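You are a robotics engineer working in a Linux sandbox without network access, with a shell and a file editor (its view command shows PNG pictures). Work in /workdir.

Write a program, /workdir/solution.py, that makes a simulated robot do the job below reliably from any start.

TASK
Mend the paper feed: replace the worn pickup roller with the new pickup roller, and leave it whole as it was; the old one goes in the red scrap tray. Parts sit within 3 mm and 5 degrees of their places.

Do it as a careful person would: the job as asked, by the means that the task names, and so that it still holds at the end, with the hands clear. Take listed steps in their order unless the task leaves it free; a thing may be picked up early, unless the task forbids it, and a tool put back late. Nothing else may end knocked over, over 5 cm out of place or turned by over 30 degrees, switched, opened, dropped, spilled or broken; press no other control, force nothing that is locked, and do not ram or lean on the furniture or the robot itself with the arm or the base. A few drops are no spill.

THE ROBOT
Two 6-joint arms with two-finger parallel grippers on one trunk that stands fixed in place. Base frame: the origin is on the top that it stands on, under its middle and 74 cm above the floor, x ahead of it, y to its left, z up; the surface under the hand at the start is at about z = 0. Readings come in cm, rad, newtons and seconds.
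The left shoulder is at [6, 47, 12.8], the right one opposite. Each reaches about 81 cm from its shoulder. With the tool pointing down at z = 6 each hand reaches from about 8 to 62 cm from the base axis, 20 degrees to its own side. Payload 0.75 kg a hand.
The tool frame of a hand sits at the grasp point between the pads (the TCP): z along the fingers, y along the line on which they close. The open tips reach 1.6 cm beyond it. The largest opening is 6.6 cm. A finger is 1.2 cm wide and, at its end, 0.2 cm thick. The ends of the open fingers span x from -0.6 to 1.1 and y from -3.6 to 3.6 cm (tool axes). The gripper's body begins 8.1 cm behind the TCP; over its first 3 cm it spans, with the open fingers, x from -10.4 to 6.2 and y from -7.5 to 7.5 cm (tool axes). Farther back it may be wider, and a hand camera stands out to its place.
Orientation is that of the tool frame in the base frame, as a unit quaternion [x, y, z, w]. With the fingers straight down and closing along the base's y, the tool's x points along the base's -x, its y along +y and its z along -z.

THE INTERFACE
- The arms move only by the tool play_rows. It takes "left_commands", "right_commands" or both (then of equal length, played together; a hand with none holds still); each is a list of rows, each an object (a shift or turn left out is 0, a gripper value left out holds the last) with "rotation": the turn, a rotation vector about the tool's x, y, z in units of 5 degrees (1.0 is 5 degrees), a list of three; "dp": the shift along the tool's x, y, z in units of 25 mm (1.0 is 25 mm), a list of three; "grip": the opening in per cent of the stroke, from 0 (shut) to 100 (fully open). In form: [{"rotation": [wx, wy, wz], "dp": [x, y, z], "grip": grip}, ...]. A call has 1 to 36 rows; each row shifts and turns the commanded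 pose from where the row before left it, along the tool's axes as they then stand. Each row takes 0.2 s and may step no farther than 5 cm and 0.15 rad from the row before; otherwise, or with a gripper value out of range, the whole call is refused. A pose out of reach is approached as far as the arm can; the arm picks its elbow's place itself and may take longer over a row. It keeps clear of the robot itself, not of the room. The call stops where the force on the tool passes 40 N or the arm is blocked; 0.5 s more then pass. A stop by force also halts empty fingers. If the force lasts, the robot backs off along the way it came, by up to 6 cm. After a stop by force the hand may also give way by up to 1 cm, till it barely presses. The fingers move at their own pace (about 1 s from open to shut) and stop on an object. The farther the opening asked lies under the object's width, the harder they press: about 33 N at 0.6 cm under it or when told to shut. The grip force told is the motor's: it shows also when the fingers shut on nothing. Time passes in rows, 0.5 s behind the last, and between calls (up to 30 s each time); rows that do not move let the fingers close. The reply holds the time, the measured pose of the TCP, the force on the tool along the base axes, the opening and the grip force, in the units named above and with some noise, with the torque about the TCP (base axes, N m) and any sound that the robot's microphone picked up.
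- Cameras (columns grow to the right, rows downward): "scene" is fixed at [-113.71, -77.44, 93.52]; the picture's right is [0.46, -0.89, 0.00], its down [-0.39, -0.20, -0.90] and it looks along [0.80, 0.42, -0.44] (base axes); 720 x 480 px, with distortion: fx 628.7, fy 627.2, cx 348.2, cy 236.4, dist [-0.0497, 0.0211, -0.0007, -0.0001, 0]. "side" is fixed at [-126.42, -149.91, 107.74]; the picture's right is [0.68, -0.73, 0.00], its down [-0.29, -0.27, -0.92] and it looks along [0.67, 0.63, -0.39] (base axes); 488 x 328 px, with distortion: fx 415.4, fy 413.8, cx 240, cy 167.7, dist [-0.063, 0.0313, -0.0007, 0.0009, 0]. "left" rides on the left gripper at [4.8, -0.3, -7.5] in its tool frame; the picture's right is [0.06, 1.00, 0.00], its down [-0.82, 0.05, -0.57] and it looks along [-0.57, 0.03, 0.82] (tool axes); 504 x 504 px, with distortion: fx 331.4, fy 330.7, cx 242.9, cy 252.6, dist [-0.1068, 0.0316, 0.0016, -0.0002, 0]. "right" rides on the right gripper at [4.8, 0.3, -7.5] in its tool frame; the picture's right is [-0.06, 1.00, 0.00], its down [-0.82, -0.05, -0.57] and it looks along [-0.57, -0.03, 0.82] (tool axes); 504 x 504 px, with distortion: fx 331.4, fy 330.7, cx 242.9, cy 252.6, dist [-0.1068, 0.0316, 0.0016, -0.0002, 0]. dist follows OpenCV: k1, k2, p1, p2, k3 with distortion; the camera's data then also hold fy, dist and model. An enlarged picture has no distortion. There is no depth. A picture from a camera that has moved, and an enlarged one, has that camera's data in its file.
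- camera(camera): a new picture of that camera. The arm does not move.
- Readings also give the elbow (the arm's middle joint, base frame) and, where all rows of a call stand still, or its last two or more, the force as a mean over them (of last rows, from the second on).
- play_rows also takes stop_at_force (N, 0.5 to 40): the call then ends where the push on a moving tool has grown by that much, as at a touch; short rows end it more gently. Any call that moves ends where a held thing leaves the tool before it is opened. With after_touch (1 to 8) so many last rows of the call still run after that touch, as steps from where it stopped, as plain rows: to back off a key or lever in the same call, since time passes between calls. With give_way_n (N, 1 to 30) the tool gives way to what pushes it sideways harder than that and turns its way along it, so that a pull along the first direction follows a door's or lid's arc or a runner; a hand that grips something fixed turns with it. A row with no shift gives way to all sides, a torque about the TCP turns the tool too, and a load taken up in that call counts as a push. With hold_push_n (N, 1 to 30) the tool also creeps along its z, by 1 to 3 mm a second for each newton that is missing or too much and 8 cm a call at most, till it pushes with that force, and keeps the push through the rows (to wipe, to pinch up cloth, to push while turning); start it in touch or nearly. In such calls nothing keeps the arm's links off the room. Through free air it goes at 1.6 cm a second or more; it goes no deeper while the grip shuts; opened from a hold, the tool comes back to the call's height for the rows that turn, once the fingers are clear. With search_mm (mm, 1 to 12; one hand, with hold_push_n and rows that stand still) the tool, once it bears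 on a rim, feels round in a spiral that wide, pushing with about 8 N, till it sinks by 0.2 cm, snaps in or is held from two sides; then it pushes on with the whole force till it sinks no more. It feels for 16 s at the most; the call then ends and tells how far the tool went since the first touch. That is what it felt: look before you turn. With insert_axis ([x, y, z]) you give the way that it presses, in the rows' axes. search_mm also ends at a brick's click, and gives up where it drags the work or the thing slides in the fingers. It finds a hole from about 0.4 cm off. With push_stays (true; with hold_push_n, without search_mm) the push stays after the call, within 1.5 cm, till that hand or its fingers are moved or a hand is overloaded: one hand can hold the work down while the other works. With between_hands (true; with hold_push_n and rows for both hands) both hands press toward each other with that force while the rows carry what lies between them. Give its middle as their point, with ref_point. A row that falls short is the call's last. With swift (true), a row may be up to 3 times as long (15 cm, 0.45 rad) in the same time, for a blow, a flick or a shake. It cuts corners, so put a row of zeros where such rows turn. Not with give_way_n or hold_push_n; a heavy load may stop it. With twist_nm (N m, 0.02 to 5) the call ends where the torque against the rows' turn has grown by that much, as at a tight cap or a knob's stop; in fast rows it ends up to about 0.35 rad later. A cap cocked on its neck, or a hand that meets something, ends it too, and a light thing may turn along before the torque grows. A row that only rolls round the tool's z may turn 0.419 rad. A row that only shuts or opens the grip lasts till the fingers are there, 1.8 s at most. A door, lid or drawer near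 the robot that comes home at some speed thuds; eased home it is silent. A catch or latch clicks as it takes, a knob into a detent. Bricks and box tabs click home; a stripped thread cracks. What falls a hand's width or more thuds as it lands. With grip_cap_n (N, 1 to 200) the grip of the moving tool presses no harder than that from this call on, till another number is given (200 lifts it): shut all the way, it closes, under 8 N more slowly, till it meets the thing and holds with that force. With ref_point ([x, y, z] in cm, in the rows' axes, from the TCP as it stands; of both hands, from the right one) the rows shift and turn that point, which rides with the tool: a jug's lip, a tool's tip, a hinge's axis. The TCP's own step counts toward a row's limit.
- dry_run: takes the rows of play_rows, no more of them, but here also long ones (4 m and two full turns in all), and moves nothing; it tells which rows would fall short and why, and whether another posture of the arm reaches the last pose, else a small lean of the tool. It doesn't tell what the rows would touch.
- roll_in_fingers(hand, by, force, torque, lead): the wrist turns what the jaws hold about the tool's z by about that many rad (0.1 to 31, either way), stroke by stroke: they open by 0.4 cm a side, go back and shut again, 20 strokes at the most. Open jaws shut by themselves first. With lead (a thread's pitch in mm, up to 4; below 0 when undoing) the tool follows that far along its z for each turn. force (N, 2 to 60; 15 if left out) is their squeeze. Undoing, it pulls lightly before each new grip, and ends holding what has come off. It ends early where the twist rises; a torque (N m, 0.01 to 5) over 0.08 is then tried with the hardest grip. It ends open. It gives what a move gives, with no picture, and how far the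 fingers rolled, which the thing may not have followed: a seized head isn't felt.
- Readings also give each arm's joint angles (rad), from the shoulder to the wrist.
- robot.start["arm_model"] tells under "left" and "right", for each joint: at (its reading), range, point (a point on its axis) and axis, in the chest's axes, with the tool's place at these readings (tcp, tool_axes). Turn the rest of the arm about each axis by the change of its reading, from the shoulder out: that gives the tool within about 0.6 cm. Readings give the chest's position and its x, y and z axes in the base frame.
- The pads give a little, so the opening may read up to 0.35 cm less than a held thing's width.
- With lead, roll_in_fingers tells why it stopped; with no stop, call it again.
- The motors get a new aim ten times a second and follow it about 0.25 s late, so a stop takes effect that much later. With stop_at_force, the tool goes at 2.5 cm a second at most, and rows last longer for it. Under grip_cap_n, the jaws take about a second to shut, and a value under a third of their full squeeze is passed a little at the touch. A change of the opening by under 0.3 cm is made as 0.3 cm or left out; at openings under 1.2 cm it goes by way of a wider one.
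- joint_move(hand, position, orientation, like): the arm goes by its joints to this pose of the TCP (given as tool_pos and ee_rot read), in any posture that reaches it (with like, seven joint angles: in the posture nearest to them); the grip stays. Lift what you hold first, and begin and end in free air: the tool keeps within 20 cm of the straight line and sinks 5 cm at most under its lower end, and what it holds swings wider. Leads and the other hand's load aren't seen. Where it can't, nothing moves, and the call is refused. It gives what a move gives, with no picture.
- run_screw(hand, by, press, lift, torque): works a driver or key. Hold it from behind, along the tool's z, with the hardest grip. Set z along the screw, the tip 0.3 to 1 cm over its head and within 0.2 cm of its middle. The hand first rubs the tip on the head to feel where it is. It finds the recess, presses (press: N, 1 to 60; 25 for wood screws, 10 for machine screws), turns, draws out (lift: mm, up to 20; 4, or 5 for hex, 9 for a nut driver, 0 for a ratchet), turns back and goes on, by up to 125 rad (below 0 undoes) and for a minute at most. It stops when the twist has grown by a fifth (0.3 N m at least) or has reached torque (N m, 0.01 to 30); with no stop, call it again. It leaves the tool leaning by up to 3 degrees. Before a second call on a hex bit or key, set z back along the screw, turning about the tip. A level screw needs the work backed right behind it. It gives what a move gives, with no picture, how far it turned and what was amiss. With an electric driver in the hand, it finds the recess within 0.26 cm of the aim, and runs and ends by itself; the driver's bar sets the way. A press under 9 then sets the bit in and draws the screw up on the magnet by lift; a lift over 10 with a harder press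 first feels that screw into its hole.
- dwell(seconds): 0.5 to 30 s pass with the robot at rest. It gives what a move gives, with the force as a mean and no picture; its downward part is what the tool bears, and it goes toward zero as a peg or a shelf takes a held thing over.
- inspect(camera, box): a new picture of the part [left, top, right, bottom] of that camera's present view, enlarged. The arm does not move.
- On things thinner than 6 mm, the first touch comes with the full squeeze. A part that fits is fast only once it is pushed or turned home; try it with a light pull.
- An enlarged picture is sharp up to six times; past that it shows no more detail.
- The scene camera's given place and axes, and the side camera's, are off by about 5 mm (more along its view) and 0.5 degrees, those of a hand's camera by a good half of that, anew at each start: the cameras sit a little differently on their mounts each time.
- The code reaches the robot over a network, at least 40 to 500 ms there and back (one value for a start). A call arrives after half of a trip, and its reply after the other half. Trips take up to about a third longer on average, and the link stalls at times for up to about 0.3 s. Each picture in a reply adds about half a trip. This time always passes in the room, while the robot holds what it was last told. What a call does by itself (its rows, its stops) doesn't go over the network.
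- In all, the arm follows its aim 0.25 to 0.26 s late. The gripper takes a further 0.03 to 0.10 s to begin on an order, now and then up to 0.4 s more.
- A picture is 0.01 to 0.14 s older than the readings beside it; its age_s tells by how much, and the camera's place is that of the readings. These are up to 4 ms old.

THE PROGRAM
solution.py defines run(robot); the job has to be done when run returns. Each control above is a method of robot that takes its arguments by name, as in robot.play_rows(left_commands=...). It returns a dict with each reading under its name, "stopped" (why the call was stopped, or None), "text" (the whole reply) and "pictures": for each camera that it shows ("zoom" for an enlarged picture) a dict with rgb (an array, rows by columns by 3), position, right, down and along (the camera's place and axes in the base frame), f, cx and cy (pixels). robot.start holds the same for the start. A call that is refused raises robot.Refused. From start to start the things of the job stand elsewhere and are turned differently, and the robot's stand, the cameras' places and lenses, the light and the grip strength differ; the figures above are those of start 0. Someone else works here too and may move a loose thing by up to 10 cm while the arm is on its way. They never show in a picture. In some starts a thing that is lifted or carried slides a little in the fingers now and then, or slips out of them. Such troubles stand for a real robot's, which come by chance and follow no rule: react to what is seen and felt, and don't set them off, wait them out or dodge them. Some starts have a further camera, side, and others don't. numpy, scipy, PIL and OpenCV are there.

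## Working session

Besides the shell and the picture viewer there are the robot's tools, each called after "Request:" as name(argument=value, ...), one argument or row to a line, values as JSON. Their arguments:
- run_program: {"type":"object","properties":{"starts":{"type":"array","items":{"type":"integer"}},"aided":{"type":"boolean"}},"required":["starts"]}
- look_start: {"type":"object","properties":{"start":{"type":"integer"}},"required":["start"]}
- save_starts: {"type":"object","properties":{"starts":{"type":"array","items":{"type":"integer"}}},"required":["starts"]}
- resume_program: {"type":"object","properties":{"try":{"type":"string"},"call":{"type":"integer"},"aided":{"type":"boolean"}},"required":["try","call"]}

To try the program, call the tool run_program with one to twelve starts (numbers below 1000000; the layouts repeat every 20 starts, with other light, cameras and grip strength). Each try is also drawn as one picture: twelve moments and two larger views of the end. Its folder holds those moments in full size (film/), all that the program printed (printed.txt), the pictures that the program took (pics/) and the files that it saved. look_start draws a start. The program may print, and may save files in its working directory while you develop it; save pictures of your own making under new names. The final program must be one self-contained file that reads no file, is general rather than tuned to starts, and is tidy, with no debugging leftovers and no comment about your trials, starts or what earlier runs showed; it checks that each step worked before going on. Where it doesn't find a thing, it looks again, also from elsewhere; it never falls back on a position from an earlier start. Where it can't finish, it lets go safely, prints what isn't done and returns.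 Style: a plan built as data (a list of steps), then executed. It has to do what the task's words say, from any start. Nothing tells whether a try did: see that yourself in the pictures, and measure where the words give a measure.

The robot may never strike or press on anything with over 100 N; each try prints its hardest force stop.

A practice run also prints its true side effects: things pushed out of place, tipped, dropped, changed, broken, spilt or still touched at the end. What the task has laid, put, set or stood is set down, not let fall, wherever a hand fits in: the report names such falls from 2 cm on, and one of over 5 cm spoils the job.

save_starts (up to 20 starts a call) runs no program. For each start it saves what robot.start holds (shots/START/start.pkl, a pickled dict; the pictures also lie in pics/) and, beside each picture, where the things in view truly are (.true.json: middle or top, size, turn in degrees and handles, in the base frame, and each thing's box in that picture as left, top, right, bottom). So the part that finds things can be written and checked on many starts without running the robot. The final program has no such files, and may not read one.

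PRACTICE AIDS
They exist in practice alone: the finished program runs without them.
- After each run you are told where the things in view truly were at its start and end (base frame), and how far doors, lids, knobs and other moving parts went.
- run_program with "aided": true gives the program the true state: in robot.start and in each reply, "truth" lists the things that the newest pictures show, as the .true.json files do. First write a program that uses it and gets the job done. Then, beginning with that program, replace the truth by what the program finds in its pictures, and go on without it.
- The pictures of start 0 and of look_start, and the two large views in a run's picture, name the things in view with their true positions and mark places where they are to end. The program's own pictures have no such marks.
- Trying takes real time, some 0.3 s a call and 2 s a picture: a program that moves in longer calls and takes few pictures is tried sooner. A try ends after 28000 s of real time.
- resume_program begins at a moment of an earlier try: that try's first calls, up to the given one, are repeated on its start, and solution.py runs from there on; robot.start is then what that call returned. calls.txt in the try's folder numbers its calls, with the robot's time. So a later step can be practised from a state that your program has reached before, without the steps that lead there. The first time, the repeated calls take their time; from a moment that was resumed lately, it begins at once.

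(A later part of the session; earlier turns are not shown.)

```bash
cd /workdir; cat src/d_arm.py src/e_find.py
```

```text
# ---------------------------------------------------------------- the arms

JOINTS = [0, 1, 3, 4, 5, 6]


class Mishap(Exception):
    """Something went wrong that a fresh look and another go may put right."""


class Chain:
    """The kinematics of one arm."""

    def __init__(self, model, chest):
        self.at, self.limits = np.array(model['at'])[JOINTS], np.array(model['range'])[JOINTS]
        self.axes = normed(np.array(model['axis'], float)[JOINTS] @ chest[:3, :3].T)
        self.points = apply(chest, np.array(model['point'])[JOINTS])
        self.home = chest @ pose(nearest_rotation(model['tool_axes']), model['tcp'])
        self.shoulder, elbow, wrist = self.points[[1, 2, 4]]
        self.length = norm(elbow - self.shoulder) + norm(wrist - elbow)
        self.wrist = apply(inv(self.home), wrist)

    def forward(self, q):
        """The tool's pose and the Jacobian at the joint angles q."""
        T, axes, points = np.eye(4), [], []
        for axis, point, rotation in zip(self.axes, self.points, turn(self.axes * (q - self.at)[:, None])):
            axes.append(T[:3, :3] @ axis)
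            points.append(apply(T, point))
            T = T @ pose(rotation, point - rotation @ point)
        T = T @ self.home
        return T, np.vstack([np.cross(axes, T[:3, 3] - np.array(points)).T, np.transpose(axes)])

    def solve(self, goal, q):
        """Joint angles near q that reach the goal, or None."""
        weights = np.array([1, 1, 1, 20, 20, 20])
        for _ in range(60):
            T, jacobian = self.forward(q)
            miss, jacobian = weights * np.r_[goal[:3, 3] - T[:3, 3], rotvec(goal @ inv(T))], weights[:, None] * jacobian
            if np.abs(miss).max() < 1e-3:
                return q
            change = np.linalg.solve(jacobian.T @ jacobian + 0.05 * np.eye(6), jacobian.T @ miss)
            q = np.clip(q + change * min(1, 0.4 / np.abs(change).max()), *self.limits.T)
        return None

    def spare(self, T):
        """How much farther the arm could stretch from this tool pose."""
        return self.length - norm(apply(T, self.wrist) - self.shoulder)


class Calibration:
    """A Kalman filter over the feed's place and, for each arm, what its readings are off by."""
    OFFSETS, BASE, MOUNT, DRIFT = slice(0, 6), slice(6, 9), slice(9, 15), slice(15, 21)
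    ARM = {'left': slice(3, 24), 'right': slice(24, 45)}
    WANDER = np.r_[[0.04] * 3, [0.003] * 3]

    def __init__(self):
        arm = np.r_[0.025, 0.008, 0.008, 0.06, 0.03, 0.05, 0.3, 0.3, 0.15, [0.35] * 3, [0.004] * 3, self.WANDER]
        self.state = np.zeros(45)
        self.covariance = np.diag(np.r_[5, 5, 0.3, arm, arm] ** 2)

    def feed(self, state=None):
        x, y, yaw = (self.state if state is None else state)[:3]
        return pose(turn(yaw * UP), [x, y, 0])

    def wander(self, name, distance):
        """The part of an arm's error that no offset explains changes as the arm moves."""
        index, keep = np.arange(45)[self.ARM[name]][self.DRIFT], np.exp(-distance / 25)
        self.state[index] *= keep
        self.covariance[index, :] *= keep
        self.covariance[:, index] *= keep
        self.covariance[index, index] += (1 - keep ** 2) * self.WANDER ** 2

    def update(self, predict, fit, pivot, floor):
        """Take in a fitted pose that predict(state) should equal. An implausible one is refused."""
        centre = pose(position=pivot)

        def miss(state):
            return twist(inv(predict(state) @ centre) @ fit.pose @ centre)

        state, noise = self.state, np.linalg.inv(fit.information) + np.diag(np.square(floor))
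        for _ in range(2):
            error = miss(state)
            slope = np.stack([(error - miss(state + 1e-5 * e)) / 1e-5 for e in np.eye(len(state))], 1)
            expected = slope @ self.covariance @ slope.T + noise
            gain = self.covariance @ slope.T @ np.linalg.inv(expected)
            surprise = error + slope @ (state - self.state)
            state = self.state + gain @ surprise
        self.chi = surprise @ np.linalg.solve(expected, surprise)
        if self.chi > 60:
            return False
        self.state, self.covariance = state, self.covariance - gain @ expected @ gain.T
        return True


class Hand:
    """One arm with its gripper and camera. Its goals are true poses; the calibration turns them into commands."""

    def __init__(self, robot, calibration, name):
        self.robot, self.calibration, self.name = robot, calibration, name
        self.side = 1 if name == 'left' else -1
        start = robot.start
        self.chain = Chain(start['arm_model'][name], pose(np.transpose(start['chest axes']), start['chest position']))
        self.reading = None
        self.note(start)
        self.command = self.reading
        self.lens = View(start['pictures'][name])
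        self.told_mount, self.table = inv(self.reading) @ self.lens.told, self.lens.table_tint()
        self.knows_fingers = self.calibrated = False
        self.heard = ''
        self.load, self.grasp = None, None      # the part in the fingers and its pose in the tool's frame
        self.width, self.secure = 0., False     # the opening at which it was taken; whether it is known to sit well

    def note(self, reply):
        def read(key):
            return np.array(reply[f'{self.name}_{key}'])

        before, self.reading = self.reading, pose(Rotation.from_quat(read('ee_rot')).as_matrix(), read('tool_pos'))
        self.joints, self.force, self.opening = read('joint angles')[JOINTS], read('force'), float(read('grip_width'))
        if before is not None:
            moved = twist(inv(before) @ self.reading)
            self.calibration.wander(self.name, norm(moved[:3]) + 10 * norm(moved[3:]))

    def errors(self, state=None):
        return (self.calibration.state if state is None else state)[Calibration.ARM[self.name]]

    def corrected(self, reading, joints, state=None):
        errors = self.errors(state)
        bent = self.chain.forward(joints + errors[Calibration.OFFSETS])[0] @ inv(self.chain.forward(joints)[0])
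        return pose(position=errors[Calibration.BASE]) @ bent @ reading @ nudge(errors[Calibration.DRIFT])

    @property
    def pose(self):
        return self.corrected(self.reading, self.joints)

    @property
    def height(self):
        return self.pose[2, 3]

    def mount(self, state=None):
        return nudge(self.errors(state)[Calibration.MOUNT]) @ self.told_mount

    def aim(self, goal):
        """The reading at which the tool truly stands at the goal, or None if that is out of reach."""
        reading, joints = goal, self.joints
        for _ in range(3):
            joints = self.chain.solve(reading, joints)
            if joints is None:
                return None
            reading = goal @ inv(self.corrected(reading, joints)) @ reading
        return reading

    def spare(self, goal):
        reading = self.aim(goal) if self.chain.spare(goal) > 0.2 else None
        return -1. if reading is None else self.chain.spare(reading)

    # moving

    def play(self, rows, **options):
        for first in range(0, len(rows), 36):
            reply = self.robot.play_rows(**{self.name + '_commands': rows[first:first + 36]}, **options)
            self.note(reply)
            self.heard += str(reply.get('heard') or '')
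            if reply['stopped'] or first + 36 >= len(rows):
                break
        if reply['stopped'] or norm(self.command[:3, 3] - self.reading[:3, 3]) > 3.5:
            self.command = self.reading
        if self.load is not None and self.opening < self.width - 0.5:
            part = self.release('lost')
            raise Mishap(f'the {part.name} has slipped out of the fingers')
        return reply['stopped']

    def drive(self, commands, step, **options):
        """Go through the commanded poses on straight lines."""
        rows = []
        for command in commands:
            shift, spin = np.split(twist(inv(self.command) @ command), 2)
            n = max(1, int(np.ceil(max(norm(shift) / step, norm(spin) / 0.12))))
            rows += [{'dp': (turn(-spin * i / n) @ shift / n / 2.5).tolist(),
                      'rotation': (np.degrees(spin) / n / 5).tolist()} for i in range(n)]
            self.command = command
        return self.play(rows, **options)

    def go(self, *goals, step=2.):
        commands = [self.aim(goal) for goal in goals]
        if any(command is None for command in commands):
            raise Mishap(f'the {self.name} hand cannot reach a pose on its way')
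        stopped = self.drive(commands, step)
        if stopped:
            raise Mishap(f'the {self.name} hand was stopped: {stopped}')
        astray = (self.reading - self.command)[:2, 3]
        if norm(astray) > 0.7:      # more than the joints' play: the robot's own aim has been moved
            self.command = pose(position=[*astray, 0]) @ self.command
            self.drive(commands[-1:], step)

    def shift(self, by, spin=(0, 0, 0), step=1., **options):
        return self.drive([pose(turn(spin) @ self.command[:3, :3], self.command[:3, 3] + by)], step, **options)

    def grip(self, opening, **options):
        self.play([{'grip': float(np.clip(100 * opening / FULL_OPENING, 0, 100))}], **options)

    def take(self, part, place):
        """Shut the fingers on a part that stands at this pose."""
        self.grip(0)
        if abs(self.opening - (2 * part.radius - 0.1)) > 0.3:
            raise Mishap(f'the fingers missed the {part.name}')
        self.load, self.grasp, self.width, part.where = part, inv(self.pose) @ place, self.opening, 'hand'
        self.grasp[1, 3] = 0

    def release(self, where):
        """Note that the load is no longer held."""
        part, self.load = self.load, None
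        part.place, part.where = pose(position=(self.pose @ self.grasp)[:3, 3]), where
        return part

    def miss(self, goal, point=(0, 0, 0)):
        """What is left to go, for a point that rides with the tool: a shift and a turn."""
        now = self.pose
        return apply(goal, point) - apply(now, point), rotvec(goal @ inv(now))

    def rise_to(self, height):
        """Go straight up. The joints have play, so the command has to lead."""
        for _ in range(8):
            short = height - self.height
            if short < 0.15:
                return
            slack = np.clip(1.0 - (self.command[2, 3] - self.reading[2, 3]), 0.1, 1.4)
            self.shift((short + 0.6 * slack) * UP, step=0.7)

    def descend(self, goal, point=(0, 0, 0), step=0.7, push=12.):
        """Come straight down to the goal and steer the sideways miss out on the way.

        False if something holds the tool back before it is there.
        """
        free = np.clip(self.force[2], 3., 6.)
        for _ in range(60):
            shift, spin = self.miss(goal, point)
            left = -shift[2]
            if left < 0.12:
                return True
            down = min(left - 0.04, max(step, 0.4 * left - 0.5))
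            aside = 0.6 * shift[:2] * (norm(shift[:2]) > 0.035)
            stopped = self.shift(np.r_[aside, -down] - np.cross(0.5 * spin, self.pose[:3, :3] @ point), 0.5 * spin)
            if stopped or self.force[2] - free > push:
                break
        return False

    def press(self, height, push, step=0.25, until=None):
        """Go straight down till the tool is at that height. False if that push or that sound comes first."""
        free = np.clip(self.force[2], 2., 6.)
        for _ in range(int((self.height - height + 3) / step)):
            if self.height < height:
                return True
            if self.shift(-step * UP) or self.force[2] - free > push or until and until in self.heard:
                break
        return self.height < height

    def feel_for_hole(self):
        """Let the held part feel round on what it bears on, till it sinks."""
        self.ease()
        self.play([{}] * 3, hold_push_n=5, search_mm=3)

    def ease(self):
        """Stop bearing down, without lifting."""
        below = self.reading[2, 3] - self.command[2, 3]
        if below > 0.3:
            self.shift((below - 0.1) * UP)

    # looking

    def look(self, around=None, radius=0.):
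        """A picture, enlarged to a ball around a point of the room if one is given."""
        if around is None:
            reply = self.robot.camera(camera=self.name)
        else:
            point = apply(inv(self.pose @ self.mount()), around)
            half = np.clip(self.lens.focal[0] * radius / max(point[2], 1), 42, self.lens.size.min() / 2 - 2)
            middle = np.clip(self.lens.pixels(point)[0], half, self.lens.size - half)
            reply = self.robot.inspect(camera=self.name, box=[int(v) for v in np.r_[middle - half, middle + half]])
        view = View(next(iter(reply['pictures'].values())))
        reading, joints = view.told @ inv(self.told_mount), self.joints
        view.eye = lambda state=None: self.corrected(reading, joints, state) @ self.mount(state)
        view.opening, view.table = self.opening, self.table
        if not self.knows_fingers and around is None and self.load is None:
            self.knows_fingers = self.find_fingers(view)
        self.shade(view)
        return view

    def shade(self, view):
        covered = np.zeros(view.blind.shape, np.uint8)
        for side in (-1, 1):
            corners = view.pixels(apply(inv(self.mount()), on_finger(FINGER_SHADE, side, view.opening)))
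            cv2.fillPoly(covered, [np.round(np.clip(corners, -5000, 5000)).astype(np.int32)], 1)
        view.blind = cv2.dilate(covered, np.ones((11, 11), np.uint8)) > 0

    def find_fingers(self, view):
        """Learn from the fingers in the picture where the camera sits on the gripper."""
        pivot = np.array([0, 0, 1.5])
        fit = track(view, finger_edges(view.opening), inv(self.mount()), [0.5] * 3 + [0.004] * 3, 25, pivot)
        fit.information = fit.information - np.diag([0, 0, 0, 1, 1, 1]) * 0.99 / 0.004 ** 2
        return fit.share > 0.8 and self.calibration.update(lambda state: inv(self.mount(state)), fit, pivot,
                                                           [0.01, 0.01, 0.02, 0.01, 0.01, 0.01])


# ---------------------------------------------------------------- finding things by their colours

COLOURS = {     # tests on a pixel's light, and on how much bluer and greener it is than the table
    'red': lambda light, blue, green: (blue < -0.6) & (green < -0.42),
    'orange': lambda light, blue, green: (blue < -0.85) & (green > -0.4),
    'green': lambda light, blue, green: green > 0.35,
    'blue': lambda light, blue, green: blue > 0.2,
    'cream': lambda light, blue, green: (blue < -0.35) & (blue > -0.85) & (green > -0.25) & (light > 0.3) | (light > 1.75),
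    'grey': lambda light, blue, green: (blue > -0.37) & (blue < 0) & (light < 1.6),
    'table': lambda light, blue, green: (np.abs(blue) < 0.18) & (np.abs(green) < 0.15) & (light < 1.75),
}


def coloured(view, colour, width=3):
    """The pixels of that colour, without specks and lines thinner than the width."""
    mask = COLOURS[colour](*np.moveaxis(view.tone(1.0) - view.table, 2, 0)) & ~view.blind
    return cv2.morphologyEx(mask.astype(np.uint8), cv2.MORPH_OPEN, np.ones((width, width), np.uint8)) > 0


def sample(view, colour, points, others=()):
    """For points of the camera's frame: 1 where they show that colour, -1 where not and 0 where they are not seen."""
    seen = view.sees(points)
    for place, solids in others:
        for solid in solids:
            seen &= ~hides(solid, apply(inv(place), points), inv(place)[:3, 3], 0.3)
    column, row = np.clip(view.pixels(points), 0, view.size - 1).astype(int).T
    return seen * np.where(coloured(view, colour)[row, column], 1., -1.)


def on_level(view, pixels, height):
    """Where the rays through these pixels meet a level plane."""
    eye = view.eye()
    rays = view.rays(pixels) @ eye[:3, :3].T
    return eye[:3, 3] + rays * ((height - eye[2, 3]) / np.minimum(rays[:, 2], -0.05))[:, None]


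def patches(view, colour, height, area):
    """The places of the patches that would be roughly that large if they lay at that height."""
    _, _, stats, centres = cv2.connectedComponentsWithStats(coloured(view, colour).astype(np.uint8))
    points = on_level(view, np.nan_to_num(centres), height)
    sizes = stats[:, cv2.CC_STAT_AREA] * apply(inv(view.eye()), points)[:, 2] ** 2 / np.prod(view.focal)
    return [point for point, size in zip(points[1:], sizes[1:]) if 0.25 * area < size < 3 * area]


def painted(view, part, T):
    """Whether a part at the pose T in the camera shows its own colours."""
    return all(sample(view, colour, apply(T, circle(radius, height))).sum() > 0 for colour, radius, height in part.paint)


def find_tray(view, expected, others):
    """The tray's pose that covers the red in the picture best, and the share of the tray that shows."""
    cell, size = 0.4, TRAY.high[:2] - TRAY.low[:2]
    grid = np.stack(np.meshgrid(np.arange(-5, 62, cell), np.arange(-55, 55, cell), [1.5], indexing='ij'), -1)[:, :, 0]
    evidence = sample(view, 'red', apply(inv(view.eye()), grid.reshape(-1, 3)), others)
    evidence = (evidence * cell ** 2 / np.prod(size)).reshape(grid.shape[:2]).astype(np.float32)
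    offsets = np.stack(np.meshgrid(*[np.arange(-23, 24) * cell] * 2, indexing='ij'), -1)
    penalty = 0. if expected is None else 0.002 * norm(grid[..., :2] - expected[:2, 3])
    options = []
    for yaw in np.radians(np.arange(0, 180, 4)):
        inside = np.min(size / 2 - np.abs(offsets @ turn(yaw * UP)[:2, :2]), -1)
        share = cv2.filter2D(evidence, -1, np.clip(0.5 + inside / 1.5, 0, 1).astype(np.float32), borderType=cv2.BORDER_CONSTANT)
        score = share - penalty - (0. if expected is None else 0.01 * np.sin(yaw - rotvec(expected)[2]) ** 2)
        best = np.unravel_index(score.argmax(), score.shape)
        options.append((score[best], share[best], yaw, *grid[best][:2]))
    _, share, yaw, x, y = max(options)
    return pose(turn(yaw * UP), [x, y, 0]), share


def find_leaflet(view, feed):
    """The pose of the leaflet's leaning face, from the line on which it meets the table, or None."""
    paper, table = coloured(view, 'cream', 7), coloured(view, 'table')
    rows, columns = np.nonzero(paper[5:] & ~paper[4:-1] & table[:-5])
    if len(rows) < 30:
        return None
    foot = on_level(view, np.c_[columns, rows + 4.5], 0)
    foot = foot[(apply(inv(feed), foot)[:, 0] > 7.5) & (foot[:, 0] < 60) & (np.abs(foot[:, 1]) < 42)]
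    options = [(0, 0., 0.)]
    for yaw in np.radians(np.arange(-35, 36)):
        distances = np.sort(foot @ [np.cos(yaw), np.sin(yaw), 0])
        options += zip(np.searchsorted(distances, distances + 0.6) - np.arange(len(foot)), distances, [yaw] * len(foot))
    count, distance, yaw = max(options)
    return pose(turn(yaw * UP)) @ pose(turn([0, LEAFLET_LEAN, 0]), [distance, 0, 0]) if count > 50 else None
```

```bash
cd /workdir; cat src/f_job.py | head -270
```

```text
# ---------------------------------------------------------------- the bench

LOOKOUT_HEIGHT = 31
LOOKOUTS = [(13, 14, 0), (26, 14, 0), (17, -2, 0), (19, 30, 0), (33, 28, 0), (34, 10, 0), (14, 24, -90), (30, 30, -90)]


class Bench:
    """What stands where, and the looking and travelling that it takes to know that."""

    def __init__(self, robot):
        self.robot, self.calibration, self.parts = robot, Calibration(), make_parts()
        self.hands = [Hand(robot, self.calibration, name) for name in ('right', 'left')]
        self.busy = None
        self.feed_found = False
        self.tray = self.leaflet = None

    # what stands where

    @property
    def feed(self):
        return self.calibration.feed()

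    def on_shaft(self, part, height=None):
        return raised(self.feed, part.seat if height is None else height)

    def in_tray(self, point):
        return self.tray is not None and np.all(np.abs(apply(inv(self.tray), point)[:2]) < TRAY.high[:2] - 0.5)

    def standing(self, without=None):
        """The feed and the parts outside the hands, as poses with solids."""
        things = [(self.feed, FEED)] if self.feed_found else []
        for part in self.parts.values():
            place = self.on_shaft(part) if part.where == 'shaft' else part.place
            if self.feed_found and part is not without and part.where in ('shaft', 'table', 'tray'):
                things.append((place, part.hull))
        return things

    def clearance(self, points, without=None):
        things = self.standing(without) + [(np.eye(4), MAST), (self.tray, [TRAY]), (self.leaflet, [LEAFLET])]
        return min(solid.distance(apply(inv(place), points)).min()
                   for place, solids in things if place is not None for solid in solids)

    def in_the_way(self, hand, view, without=None):
        """What may hide something in this view, with its poses in the camera."""
        others = [(inv(view.eye()) @ place, solids) for place, solids in self.standing(without) if solids is not without]
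        if hand.load is not None and hand.load is not without:
            others.append((inv(hand.mount()) @ hand.grasp, hand.load.hull))
        return others

    # getting about

    def use(self, hand):
        for other in self.hands:
            if other is not hand:
                self.rest(other)
        self.busy = hand
        if self.feed_found and not hand.calibrated:
            self.calibrate(hand)

    def rest(self, hand):
        goal = pose(pointing_down(0), [25, 35 * hand.side, 26])
        if norm(hand.pose[:3, 3] - goal[:3, 3]) > 5:
            self.travel(hand, goal)

    def travel(self, hand, goal):
        """Go to the goal, over whatever stands between."""
        start, points = hand.pose, hand_points(hand.opening)
        if hand.load is not None:
            points = np.vstack([points, apply(hand.grasp, circle(hand.load.radius))])
        shift, spin = goal[:3, 3] - start[:3, 3], rotvec(goal @ inv(start))
        count = int(max(norm(shift[:2]) / 2, norm(spin) / 0.15)) + 2
        way = [pose(turn(t * spin) @ start[:3, :3], start[:3, 3] + t * shift) for t in np.linspace(0, 1, count)]
        heights = np.array([T[2, 3] for T in way])
        for k in range(1, count - 1):
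            while heights[k] < 32 and self.clearance(apply(way[k], points) + (heights[k] - way[k][2, 3] - 0.8) * UP) < 0.8:
                heights[k] += 0.5
        steps = np.abs(np.arange(count) - np.arange(count)[:, None])
        heights = np.max(heights - 2. * np.maximum(steps - 1, 0), 1)
        if heights[0] > start[2, 3] + 1:
            hand.rise_to(heights[0] - 0.5)
        hand.go(*[raised(T, height - T[2, 3]) for T, height in zip(way[1:], heights[1:])], goal, step=2.5)

    def work_yaw(self, hand):
        """At the shaft the fingers close across the row of rollers, with the camera toward the own shoulder."""
        return np.degrees(self.calibration.state[2]) - 90 * hand.side

    def within_reach(self, hand, goal):
        """The goal, drawn toward the shoulder as far as the arm needs."""
        goal, toward = goal.copy(), normed(np.r_[hand.chain.shoulder[:2] - goal[:2, 3], 0])
        for _ in range(30):
            if hand.spare(goal) < 2.5:
                goal[:3, 3] += toward
        return goal

    # looking

    def calibrate(self, hand):
        """Look at the feed from near by, to learn what this arm's readings are off by."""
        for height in (19, 14.5):
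            goal = pose(pointing_down(self.work_yaw(hand)), apply(self.feed, [0, 2 * hand.side, height]))
            self.travel(hand, self.within_reach(hand, goal))
            hand.calibrated |= self.spot_feed(hand, hand.look())
        if not hand.calibrated:
            raise Mishap(f'the {hand.name} hand does not see the paper feed')

    def fit_feed(self, hand, view, guess, reach):
        return track(view, FEED, inv(view.eye()) @ guess, [1, 1, 1, 0.1, 0.1, 0.1], reach, FEED_PIVOT,
                     self.in_the_way(hand, view, FEED))

    def learn_from(self, view, fit):
        return fit.share > 0.7 and self.calibration.update(lambda state: inv(view.eye(state)) @ self.calibration.feed(state),
                                                           fit, FEED_PIVOT, [0.01, 0.01, 0.02, 0.0015, 0.0015, 0.001])

    def see_feed(self, hand):
        """Measure afresh how the hand stands to the feed."""
        view = hand.look()
        if not (self.learn_from(view, self.fit_feed(hand, view, self.feed, 10)) or self.spot_feed(hand, view)):
            raise Mishap('the paper feed is not seen')

    def spot_feed(self, hand, view):
        """Find the feed by its green clip; at first also by the orange one beside it."""
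        fits = []
        for green in patches(view, 'green', GREEN_CLIP[2], 3.5):
            if self.feed_found:
                yaws = [self.calibration.state[2]] if norm(green - apply(self.feed, GREEN_CLIP)) < 7 else []
            else:
                ways = [orange - green for orange in patches(view, 'orange', 8.6, 2.8)]
                yaws = [np.arctan2(-x, y) for x, y, _ in ways if abs(np.hypot(x, y) - norm(GREEN_CLIP[:2])) < 1]
            reach = np.clip(0.9 * view.focal[0] / norm(green - view.eye()[:3, 3]), 6, 20)
            for yaw in yaws:
                for change in (0, -0.15, 0.15):
                    guess = pose(turn((yaw + change) * UP), green - turn((yaw + change) * UP) @ GREEN_CLIP)
                    fits.append(self.fit_feed(hand, view, guess, reach))
        fit = max(fits, key=lambda fit: fit.share, default=None)
        if fit is None or contour(view, FEED, fit.pose)[0].shape[0] < 200:
            return False
        if not self.feed_found:
            place = view.eye() @ fit.pose
            self.calibration.state[:3] = *apply(place, FEED_PIVOT)[:2], rotvec(place)[2]
        if not self.learn_from(view, fit):
            return False
        self.feed_found = True
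        return True

    def spot_leaflet(self, hand, view):
        if self.spot_feed(hand, view):
            self.leaflet = find_leaflet(view, self.feed)
        return self.leaflet is not None

    def spot_tray(self, hand, view, enough=0.6):
        place, share = find_tray(view, self.tray, self.in_the_way(hand, view))
        if share > enough:
            self.tray = place
        return share > enough

    def see_part(self, hand, part, place, spread):
        """Measure a part that should be near this pose in an enlarged picture; its pose, or None."""
        view = hand.look(apply(place, part.middle), part.span + 0.9)
        fit = track(view, part.solids, inv(view.eye()) @ place, [*spread, 0.005, 0.005, 0.001], 20, part.middle,
                    self.in_the_way(hand, view, part), 0.1)
        return view.eye() @ fit.pose if fit.share > 0.5 and painted(view, part, fit.pose) else None

    def spot_part(self, hand, view, part):
        """Find a loose part in a whole picture, and make sure of it in an enlarged one."""
        colour, height, area = part.patch
        points = [point for point in patches(view, colour, height, area)
                  if 0 < point[0] < 55 and abs(point[1]) < 50
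                  and (self.leaflet is None or LEAFLET.distance(apply(inv(self.leaflet), [point]))[0] > 0)
                  and all(solid.distance(apply(inv(place), [point]))[0] > 0.3
                          for place, solids in self.standing(part) for solid in solids)]
        for point in sorted(points, key=lambda point: norm(point - (self.feed if part.place is None else part.place)[:3, 3]))[:4]:
            guess = pose(position=point - height * UP)
            reach = np.clip(0.7 * view.focal[0] / norm(point - view.eye()[:3, 3]), 5, 20)
            fit = track(view, part.solids, inv(view.eye()) @ guess, [1, 1, 0.3, 0.005, 0.005, 0.001], reach,
                        part.middle, self.in_the_way(hand, view, part), 0.1)
            place = self.see_part(hand, part, view.eye() @ fit.pose, [0.5, 0.5, 0.4]) if fit.share > 0.35 else None
            if place is not None:
                part.place = pose(position=place[:3, 3])
                part.where = 'tray' if self.in_tray(place[:3, 3]) else 'table'
                return True
        return False

    def search(self, what, spot, near):
        """Look from one place after the other, the likeliest first, till spot(hand, view) has found its thing."""
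        stations = [(hand, pose(pointing_down(yaw * hand.side), [x, y * hand.side, LOOKOUT_HEIGHT]))
                    for hand in self.hands for x, y, yaw in LOOKOUTS]
        stations = [(hand, goal) for hand, goal in stations if hand.spare(goal) > 1.5]
        while stations:
            costs = [norm(apply(goal, [-9, 0, 0])[:2] - near[:2]) + 12 * (hand is not self.busy) for hand, goal in stations]
            hand, goal = stations.pop(int(np.argmin(costs)))
            self.use(hand)
            if hand.load is None and hand.opening < FULL_OPENING - 0.5:
                hand.grip(FULL_OPENING)
            if norm(hand.pose[:3, 3] - goal[:3, 3]) > 3:
                self.travel(hand, goal)
            if spot(hand, hand.look()):
                return
        raise Mishap(f'the {what} is nowhere to be seen')

    def find_feed(self):
        self.search('paper feed', self.spot_feed, np.array([24., -1.]))

    def find_leaflet(self):
        try:
            self.search('leaflet', self.spot_leaflet, self.feed[:2, 3])
        except Mishap as mishap:
            print(f'{mishap}; going on without it')

    def find_tray(self):
        self.search('scrap tray', self.spot_tray, (self.feed if self.tray is None else self.tray)[:2, 3])

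    def find_part(self, name):
        part = self.parts[name]
        self.search(name, lambda hand, view: self.spot_part(hand, view, part),
                    (self.feed if part.place is None else part.place)[:2, 3])


# ---------------------------------------------------------------- the job

HOVER = 4.2     # how high above the table a carried part stays, so that it clears the others


class Job(Bench):
    """The handling of the parts."""

    def see_load(self, hand):
        """Find how the part sits between the fingers, also if it has slid or swung there."""
        part, tool = hand.load, hand.pose
        view = hand.look(apply(tool @ hand.grasp, part.middle), part.span + 1.1)
        seen, others = inv(view.eye()) @ tool, self.in_the_way(hand, view, part)

        def fit_from(grasp, freedom):
            return track(view, part.solids, seen @ grasp, [0.3, 0.3, 0.3, freedom, freedom, 0.001], 22, part.middle, others, 0.1)

        pads = pose(position=[PAD_MIDDLE, 0, 1.1])
        slides = [pads @ nudge([0, 0, down, 0, swing, 0]) @ inv(pads) for down in (0, 0.5, 1) for swing in (0, -0.3, 0.3)]
        kept = fit_from(hand.grasp, 0.005)
        free = max((fit_from(slide @ hand.grasp, 0.1) for slide in slides), key=lambda fit: fit.share)
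        change = inv(kept.pose) @ free.pose
        fit = free if free.share > kept.share + 0.03 and (tilt(change) > 2.5 or norm(change[:3, 3]) > 0.3) else kept
        if fit.share > 0.5:
            hand.grasp = inv(seen) @ fit.pose
        depth = TIP - apply(hand.grasp, part.hull[0].z[1] * UP)[2]
        hand.secure = fit.share > 0.5 and tilt(hand.grasp) > 168 and depth > 0.25

    def see_near(self, hand, part):
        """Find the part under the hand; how far it is from where it was thought to be."""
        expected = part.place
        if not any(self.spot_part(hand, hand.look(), part) for _ in range(2)):
            part.where = 'lost'
            raise Mishap(f'the {part.name} is not where it was')
        return norm(part.place[:2, 3] - expected[:2, 3])

    def see_on_shaft(self, hand, part):
        """How far the part sits above its seat, or None if it is not on the shaft."""
        self.see_feed(hand)
        place = self.see_part(hand, part, self.on_shaft(part), [0.05, 0.05, 0.5])
        return None if place is None or norm((place - self.feed)[:2, 3]) > 0.3 else place[2, 3] - part.seat

    # taking

    def grasp_pose(self, part, place, yaw):
        rotation = pointing_down(yaw)
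        return pose(rotation, place[:3, 3] + (part.hold + TIP) * UP - PAD_MIDDLE * rotation[:, 0])

    def best_yaw(self, hand, part, place):
        """The yaw that leaves the hand most room at this place, and that room."""
        points, options = hand_points(2 * part.radius + 1.4), []
        for change in range(0, 181, 15):
            yaw = self.work_yaw(hand) + change * hand.side
```

```bash
cd /workdir; cat src/f_job.py | tail -n +271; cat src/g_run.py src/z_dev.py; cat lab.py sub.py slides.py moves.py
```

```text
            room = self.clearance(apply(self.grasp_pose(part, place, yaw), points), part)
            options.append((min(room, 1.5) - change / 400, yaw, room))
        return max(options)[1:]

    def over_shaft(self, hand):
        rotation = pointing_down(self.work_yaw(hand))
        return pose(rotation, apply(self.feed, 13 * UP) - PAD_MIDDLE * rotation[:, 0])

    def take_off_shaft(self, hand, part):
        hand.grip(2 * part.radius + 1.4)
        self.travel(hand, self.over_shaft(hand))
        self.see_feed(hand)
        if not hand.descend(self.grasp_pose(part, self.on_shaft(part), self.work_yaw(hand))):
            raise Mishap(f'something is in the way of the {part.name}')
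        hand.take(part, self.on_shaft(part))
        hand.rise_to(hand.height + SHAFT_TOP + 1.3 - part.seat)
        self.see_load(hand)
        hand.rise_to(hand.height + SHAFT_TOP + 1 - (hand.pose @ hand.grasp)[2, 3])

    def take_up(self, hand, part):
        hand.grip(2 * part.radius + 1.8)
        over = part.height - part.hold
        for _ in range(5):
            yaw, _ = self.best_yaw(hand, part, part.place)
            self.travel(hand, raised(self.grasp_pose(part, part.place, yaw), over + 3))
            if self.see_near(hand, part) < 1.2:
                hand.descend(raised(self.grasp_pose(part, part.place, yaw), over + 0.8))
                if self.see_near(hand, part) < 0.5:
                    break
                hand.rise_to(hand.height + 2)
            print(f'the {part.name} has been moved; following it')
        else:
            raise Mishap(f'the {part.name} does not stay in one place')
        if not hand.descend(self.grasp_pose(part, part.place, yaw)):
            raise Mishap(f'something is in the way of the {part.name}')
        hand.take(part, part.place)
        hand.rise_to(hand.height + 2)
        self.see_load(hand)

    # setting down

    def carrying(self, hand, place, yaw):
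        """The tool's pose that stands the held part upright at this place."""
        rotation = pointing_down(yaw)
        rotation = align(rotation @ hand.grasp[:3, 2], UP) @ rotation
        return pose(rotation, place[:3, 3] - rotation @ hand.grasp[:3, 3])

    def let_go(self, hand, where):
        hand.ease()
        part = hand.release(where)
        hand.grip(2 * part.radius + 1.3)
        top = SHAFT_TOP if where == 'shaft' else 0
        hand.rise_to(max(top, part.place[2, 3] + part.height) + TIP + 2)

    def set_down(self, hand, place, yaw, where):
        part = hand.load
        self.see_load(hand)
        goal = self.carrying(hand, place, yaw)
        if not hand.descend(raised(goal, 1), hand.grasp[:3, 3], push=8) and hand.height > goal[2, 3] + 1.6:
            raise Mishap(f'something is in the way under the {part.name}')
        if hand.press(goal[2, 3] - 1.5, push=6, step=0.2):
            raise Mishap(f'the {part.name} meets nothing to stand on')
        self.let_go(hand, where)
        self.see_near(hand, part)

    def put_on_table(self, hand, takers=()):
        part, taken = hand.load, []
        for _ in range(4):
            place = self.free_spot(part, [hand, *takers], taken)
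            yaw, _ = self.best_yaw(hand, part, place)
            self.travel(hand, raised(self.carrying(hand, place, yaw), HOVER))
            view = hand.look()
            patch = np.vstack([circle(radius) for radius in np.arange(0.5, part.radius + 1.6, 0.5)])
            if np.mean(sample(view, 'table', apply(inv(view.eye()) @ place, patch), self.in_the_way(hand, view)) < 0) < 0.1:
                break
            taken.append(place)
        self.set_down(hand, place, yaw, 'table')

    def put_in_tray(self, hand):
        yaw = self.work_yaw(hand)
        for height in (11, 5, 5, 5, 5):
            expected = self.tray
            self.travel(hand, self.within_reach(hand, raised(self.carrying(hand, expected, yaw), height)))
            if not self.spot_tray(hand, hand.look(), 0.15):
                self.tray = None
                raise Mishap('the scrap tray is not where it was')
            if height < 6 and norm((self.tray - expected)[:2, 3]) < 1.3:
                return self.set_down(hand, raised(self.tray, TRAY_FLOOR), yaw, 'tray')
        raise Mishap('the scrap tray does not stay in one place')

    def put_on_shaft(self, hand):
        part = hand.load

        def at(height):
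            return self.carrying(hand, self.on_shaft(part, height), self.work_yaw(hand))

        def press_to(height, push, step):
            return hand.press(at(height)[2, 3], push, step)

        def entered():
            return (hand.pose @ hand.grasp)[2, 3] < SHAFT_TOP - 0.45

        self.travel(hand, at(SHAFT_TOP + 3))
        for _ in range(5):
            self.see_feed(hand)
            self.see_load(hand)
            if not hand.secure:
                raise Mishap(f'the {part.name} does not sit well in the fingers')
            hand.descend(at(SHAFT_TOP - 0.1), hand.grasp[:3, 3], step=0.3, push=6)
            if not press_to(SHAFT_TOP - 0.5, 6, 0.2):
                hand.feel_for_hole()
            if entered():
                if not press_to(part.seat + 0.8, 8, 0.5):
                    hand.feel_for_hole()
                    press_to(part.seat + 0.8, 8, 0.5)
                press_to(part.seat - 0.4, 6, 0.25)
                self.see_load(hand)
            if entered():
                return self.let_go(hand, 'shaft')
            hand.rise_to(at(SHAFT_TOP + 2.5)[2, 3])
        hand.secure = False
        raise Mishap(f'the {part.name} does not go onto the shaft')

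    def press_home(self, hand, part):
        """Check that the part is down on its seat, and press it there with the fingertips where it is not."""
        snaps = part.name == 'clip'
        for presses, push in enumerate((22, 30, None) if snaps else (8, 14, None)):
            proud = self.see_on_shaft(hand, part)
            if proud is None:
                part.where = 'lost'
                raise Mishap(f'the {part.name} is not seen on the shaft')
            if proud < 0.3 and (not snaps or 'snap' in hand.heard or presses == 2 and proud < 0.04):
                return
            if push is None:
                raise Mishap(f'the {part.name} does not go home')
            hand.grip(0 if snaps else 1.2)
            top = raised(self.over_shaft(hand), part.seat + part.height + TIP - 13)
            hand.rise_to(self.over_shaft(hand)[2, 3] + 0.8)
            hand.descend(raised(top, 0.4), step=0.4, push=8)
            hand.press(top[2, 3] - 0.6, push, 0.15, until='snap' if snaps else None)
            hand.ease()
            hand.rise_to(self.over_shaft(hand)[2, 3])
            hand.grip(2 * part.radius + 1.3)

    # whole moves

    def reach(self, hand, part, place):
        """How much reach the hand has to spare for handling the part at this place."""
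        return hand.spare(raised(self.grasp_pose(part, place, self.work_yaw(hand)), 3))

    def able_hands(self, part, where):
        """The hands that can handle the part there, the one with the most reach to spare first."""
        place = {'shaft': self.on_shaft(part, SHAFT_TOP - 1.5), 'tray': self.tray, 'table': part.place}[where]
        spare = {hand: self.reach(hand, part, place) for hand in self.hands}
        hands = sorted(self.hands, key=spare.get, reverse=True)
        return [hand for hand in hands if hand is hands[0] or spare[hand] > 2.5]

    def free_spot(self, part, hands, taken):
        """A place on the table near the feed that these hands reach, clear of everything else."""
        spots = [pose(position=[x, y, 0]) for x in np.arange(11, 42, 2.) for y in np.arange(-34, 35, 2.)]
        spots.sort(key=lambda spot: norm(spot[:3, 3] - apply(self.feed, [-6, 0, 0])))
        for room in (4.5, 3, 1.5):
            for spot in spots:
                if (all(norm((spot - other)[:2, 3]) > room + 4 for other in taken)
                        and self.clearance(apply(spot, circle(part.radius, 1)), part) > room
                        and all(self.reach(hand, part, spot) > 3.5 and self.best_yaw(hand, part, spot)[1] > 1.2 for hand in hands)):
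                    return spot
        raise Mishap(f'there is no room to set the {part.name} down')

    def move(self, part, where):
        """Bring the part one leg nearer to its destination; where no hand reaches both ends, by way of the table."""
        givers = self.able_hands(part, 'shaft' if where == 'table' else where)
        if part.where != 'hand':
            takers = self.able_hands(part, 'shaft' if part.where == 'shaft' else 'table')
            hand = next((hand for hand in givers if hand in takers), takers[0])
            self.use(hand)
            (self.take_off_shaft if part.where == 'shaft' else self.take_up)(hand, part)
        hand = next(hand for hand in self.hands if hand.load is part)
        self.use(hand)
        if where == 'table' or hand not in givers or where == 'shaft' and not hand.secure:
            self.put_on_table(hand, givers[:1])
        elif where == 'tray':
            self.put_in_tray(hand)
        else:
            self.put_on_shaft(hand)

    def bring(self, name, where):
        part = self.parts[name]
        for _ in range(5):
            if part.where != where:
                self.move(part, where)
        if part.where != where:
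            raise Mishap(f'the {name} did not get to the {where}')
        if where == 'shaft':
            self.press_home(self.busy, part)

    def lift_clear(self, hand):
        if hand.height < 13:
            if hand.load is None and hand.opening < FULL_OPENING - 1:
                hand.grip(hand.opening + 1)
            hand.rise_to(14)

    def recover(self):
        """Lift the hands clear and find afresh whatever has got lost."""
        for hand in self.hands:
            self.lift_clear(hand)
        for part in self.parts.values():
            if part.where == 'lost' and part.place is not None:
                self.find_again(self.busy, part)
        if self.tray is None and self.parts['worn roller'].where != 'shaft':
            self.find_tray()

    def find_again(self, hand, part):
        hand.grip(FULL_OPENING)
        if norm((part.place - self.feed)[:2, 3]) < 2.5:
            self.travel(hand, self.over_shaft(hand))
            if self.see_on_shaft(hand, part) is not None:
                part.where = 'shaft'
                return
        if not self.spot_part(hand, hand.look(), part):
            self.find_part(part.name)

    def withdraw(self):
        """Put down whatever is still held, and take the hands away."""
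        for hand in self.hands:
            if hand.load is not None:
                self.lift_clear(hand)
                self.put_on_table(hand)
        for hand in self.hands:
            self.lift_clear(hand)
            self.rest(hand)


# ---------------------------------------------------------------- the plan

PLAN = [
    ('find the paper feed', Job.find_feed),
    ('find the leaflet, to keep clear of it', Job.find_leaflet),
    ('find the new roller', Job.find_part, 'new roller'),
    ('find the scrap tray', Job.find_tray),
    ('take the clip off', Job.bring, 'clip', 'table'),
    ('take the gear off', Job.bring, 'gear', 'table'),
    ('put the worn roller in the scrap tray', Job.bring, 'worn roller', 'tray'),
    ('fit the new roller', Job.bring, 'new roller', 'shaft'),
    ('put the gear back', Job.bring, 'gear', 'shaft'),
    ('put the clip back and press it home', Job.bring, 'clip', 'shaft'),
    ('take the hands away', Job.withdraw),
]
ATTEMPTS = 5


def carry_out(job, title, action, *arguments):
    """Do one step, with a fresh look after each mishap. True if it is done."""
    print('=======', title)
    for attempt in range(ATTEMPTS):
        try:
            if attempt:
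                job.recover()
            action(job, *arguments)
            return True
        except (Mishap, job.robot.Refused) as trouble:
            print(f'{title}: {trouble}')
    return False


def run(robot):
    job = Job(robot)
    for number, step in enumerate(PLAN):
        if not carry_out(job, *step):
            carry_out(job, 'let go safely', Job.withdraw)
            print('Not done: ' + '; '.join(title for title, *_ in PLAN[number:]) + '.')
            return
    print('The paper feed is mended.')
# ---- development hooks
import pickle, traceback, time as _time
np.set_printoptions(suppress=True,linewidth=220,precision=2)
import builtins
def trace(*a): builtins.print(*a,file=open('trace.txt','a'))
def say(*a): builtins.print('#%s'%LAST.get('n'),*a); trace('SAY',*a)
def print(*a): (trace if str(a[0]).startswith((' ','==')) else say)(*a)
TRUTH={}; FEED_TRUE=[]; LOG=[]; JOB=[]; LAST={}
class Spy:
    def __init__(s,robot):
        s.r=robot; s.Refused=robot.Refused; s.start=robot.start; s.n=0; s.take(robot.start)
    def take(s,rep):
        LAST['rep']=rep
        LAST['truth']={t['name']:t for t in rep.get('truth') or []}
        TRUTH.update(LAST['truth'])
        if not FEED_TRUE and 'brake roller' in TRUTH: FEED_TRUE.append(np.round(np.array(TRUTH['brake roller']['centre'][:2])+[0,3.2],1))
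        if rep.get('pictures'): LAST['pic']=next(iter(rep['pictures'].values())); LAST['k']=LAST.get('k',-2)+1
        if 'time' in rep: LAST['time']=rep['time']
    def __getattr__(s,k):
        def f(**kw):
            s.n+=1; LAST['n']=s.n
            rep=getattr(s.r,k)(**kw); s.take(rep); open('texts.txt','a').write('#%d %s\n'%(s.n,rep['text'].split('truth')[0].replace('\n',' | '))); return rep
        return f
def _wrap(cls,name,after=None,before=None):
    f=getattr(cls,name) if isinstance(cls,type) else cls[name]
    def g(*a,**k):
        if before: before(*a,**k)
        r=f(*a,**k)
        if after: after(r,*a,**k)
        return r
    if isinstance(cls,type): setattr(cls,name,g)
    else: cls[name]=g
def _played(rep,h,rows,**k):
    rep=LAST['rep']
    U=inv(h.calibration.feed()); s=''
    if h.load is not None: s='part %s'%apply(U@h.pose@h.grasp,[0,0,0])
    extra=[v for kk,v in rep.items() if ('sound' in kk or 'heard' in kk) and v]
    print('  #%d %.1f %s n%d'%(LAST['n'],rep['time'],h.name[0],len(rows)),apply(U,h.pose[:3,3]),s,'lag',h.reading[:3,3]-h.command[:3,3],'F',h.force,'w',h.opening,rep['stopped'] or '',extra or '', k or '')
_wrap(Hand,'play',_played)
def _looked(v,h,*a,**k):
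    v.truth=LAST['truth']; job=JOB[0]
    v.rec=dict(n=LAST['n'],k=LAST['k'],pic=LAST['pic'],eye=v.eye(),mount=h.mount(),opening=h.opening,hand=h.name,truth=v.truth,feed=job.feed,load=h.load and h.load.name,grasp=h.grasp,where={p.name:p.where for p in job.parts.values()},fits=[])
    LOG.append(v.rec)
_wrap(Hand,'look',_looked)
def _tracked(fit,view,solids,T,spread,reach,*a,**k):
    if not hasattr(view,'rec') or spread[3]==0.1 and solids is not FEED: return
    who='feed' if solids is FEED else next((p.name for p in JOB[0].parts.values() if p.solids is solids),'other')
    view.rec['fits'].append((who,fit.pose,fit.share)); d=twist(inv(T)@fit.pose); s=''
    if who in NAMES:
        W=view.eye()@fit.pose; t=view.truth.get(NAMES[who]); off=np.r_[JOB[0].feed[:2,3]-np.array(FEED_TRUE[0]),0] if FEED_TRUE else 0
        s='world %s tilt %.1f'%(apply(W,JOB[0].parts[who].height/2*UP)-off,np.degrees(np.arccos(min(1,W[2,2]))))+(' true %s tilt %s yaw %s'%(t['centre'],t['tilt'],t['yaw']) if t else '')
    print('  #%d fit %s share %.2f moved'%(view.rec['n'],who,fit.share),d[:3],np.degrees(d[3:]),s)
_wrap(globals(),'track',_tracked)
_wrap(Calibration,'update',lambda r,c,*a,**k:print('     chi %.1f'%c.chi,r))
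_wrap(Job,'__init__',lambda r,j,*a:JOB.append(j))
for _n in ('take_off_shaft','take_up','set_down','put_on_shaft','put_in_tray','calibrate','let_go','travel'):
    _wrap(Job,_n,before=lambda j,h,*a,_n=_n,**k:print(' --',_n,h.name))
for _n in ('descend','press','rise_to'):
    _wrap(Hand,_n,before=lambda h,*a,_n=_n,**k:print('  -',_n))
_wrap(Job,'see_load',lambda r,j,h,*a,**k:print('     grasp',h.grasp[:3,3],np.degrees(np.arcsin(h.grasp[:2,2])),h.secure,'tilt %.1f'%tilt(h.pose@h.grasp)))
_wrap(globals(),'find_tray',lambda r,v,*a:print('     tray',r[0][:2,3]-(JOB[0].feed[:2,3]-FEED_TRUE[0] if FEED_TRUE else 0),np.degrees(rotvec(r[0])[2]).round(),'share %.2f'%r[1],'true',[TRUTH.get('scrap tray',{}).get(k) for k in ('centre','yaw')]))
_wrap(globals(),'find_leaflet',lambda r,v,*a:print('     leaflet',r is not None and (r[:2,3],np.degrees(np.arctan2(-r[0,1],r[1,1])).round()),'true',[TRUTH.get('leaflet',{}).get(k) for k in ('centre','yaw')]))
_wrap(globals(),'painted',lambda r,v,p,*a:r or print('     not painted as',p.name))
NAMES={'clip':'orange shaft clip','gear':'feed gear','worn roller':'worn pickup roller','new roller':'new pickup roller'}
_run=run
def run(robot):
    t=_time.process_time()
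    try: _run(Spy(robot))
    except Exception: say(traceback.format_exc())
    finally:
        for l in LOG: l['pic']={k:v for k,v in l['pic'].items() if k!='rgb'}
        pickle.dump(LOG,open('log.pkl','wb')); print('cpu',_time.process_time()-t)
import pickle,glob,os,sys
for f in ('a_geometry','b_vision','c_models','d_arm','e_find'):
    if os.path.exists(f'/workdir/src/{f}.py'): exec(compile(open(f'/workdir/src/{f}.py').read(),f,'exec'))
from mont import mont
np.set_printoptions(suppress=True,linewidth=220,precision=3)
NAMES={'clip':'orange shaft clip','gear':'feed gear','worn roller':'worn pickup roller','new roller':'new pickup roller'}
class FakeHand:
    def __init__(s,M): s.M=M
    def mount(s): return s.M
def load(run):
    L=pickle.load(open(run+'/log.pkl','rb')); files=[f for f in sorted(glob.glob(run+'/pics/*.png'),key=lambda f:int(os.path.basename(f).split('_')[0])) if not os.path.basename(f).startswith('000')]
    for i,l in enumerate(L): l['file']=files[l.get('k',i+1)]; l['run']=run
    return L
def view_of(l):
    v=View(dict(l['pic'],rgb=cv2.imread(l['file'])[:,:,::-1].copy())); v.opening=l['opening']; v.table=tint_of(l); v.eye=lambda s=None:l['eye']
    Hand.shade(FakeHand(l['mount']),v); return v
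def draw(v,solids,T,others=(),step=0.1,im=None):
    im=v.rgb[:,:,::-1].copy() if im is None else im
    P,uv,n,cue=contour(v,solids,T,others,step)
    if len(P):
        off,q=find_edges(v,uv,n,cue,3)
        for u,o,qq in zip(uv,off,q): cv2.circle(im,tuple((u*16).astype(int)),16,(0,255,255) if abs(o)<1.5 and qq>0 else (0,0,255),-1,cv2.LINE_AA,4)
    return im

_T={}
def tint_of(l):
    k=l['run'],l['hand']
    if k not in _T: _T[k]=View(dict(l['pic'],rgb=cv2.imread(f"{k[0]}/pics/000_{k[1]}.png")[:,:,::-1].copy())).table_tint()
    return _T[k]
def sub(f,a,b):
    f='/workdir/src/'+f; s=open(f).read(); assert s.count(a)==1,(f,a,s.count(a)); open(f,'w').write(s.replace(a,b,1))
import glob,re,numpy as np,sys
for r in sorted(glob.glob(sys.argv[1])):
    out=[];L=open(r+'/trace.txt').read().split('\n')
    for i,l in enumerate(L):
        if l.startswith('     grasp'):
            m=re.search(r'fit (\w+).*share (\S+) moved \[(.*?)\] \[(.*?)\].*?tilt (\S+)( true.*tilt (\S+))?',L[i-1])
            if not m: continue
            d=np.array(m.group(3).split(),float)
            if np.abs(d).max()>0.2 or m.group(7) and abs(float(m.group(7))-float(m.group(5)))>1.5: out.append(f'{L[i-1].split()[0]} {m.group(1)} {m.group(2)} {d} tilt {m.group(5)}/{m.group(7)}')
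    print(r[5:],'S%d'%sum('search_mm' in l for l in L),*out,sep=' | ')
from lab import *
import re
for run in sorted(glob.glob(sys.argv[1])):
    L=load(run); last={}; T={int(m.group(1)):float(m.group(2)) for m in re.finditer(r'#(\d+) time: (\S+)',open(run+'/texts.txt').read())}
    for l in L:
        t=max([v for k,v in T.items() if k<=l['n']] or [0])
        for n,o in l['truth'].items():
            if 'centre' not in o: continue
            k={b:a for a,b in NAMES.items()}.get(n); w=l['where'].get(k,'table')
            if n in last and w!='hand' and last[n][2]!='hand' and norm(np.subtract(o['centre'],last[n][0]))>0.5 and 'ream' not in n:
                print(run[5:],n,'#%d t%.1f'%(last[n][1],last[n][3]),last[n][0],'-> #%d t%.1f'%(l['n'],t),o['centre'],'tilt',o['tilt'],'tcp',(l['eye']@inv(l['mount']))[:3,3].round(1))
            last[n]=(o['centre'],l['n'],w,t)
```

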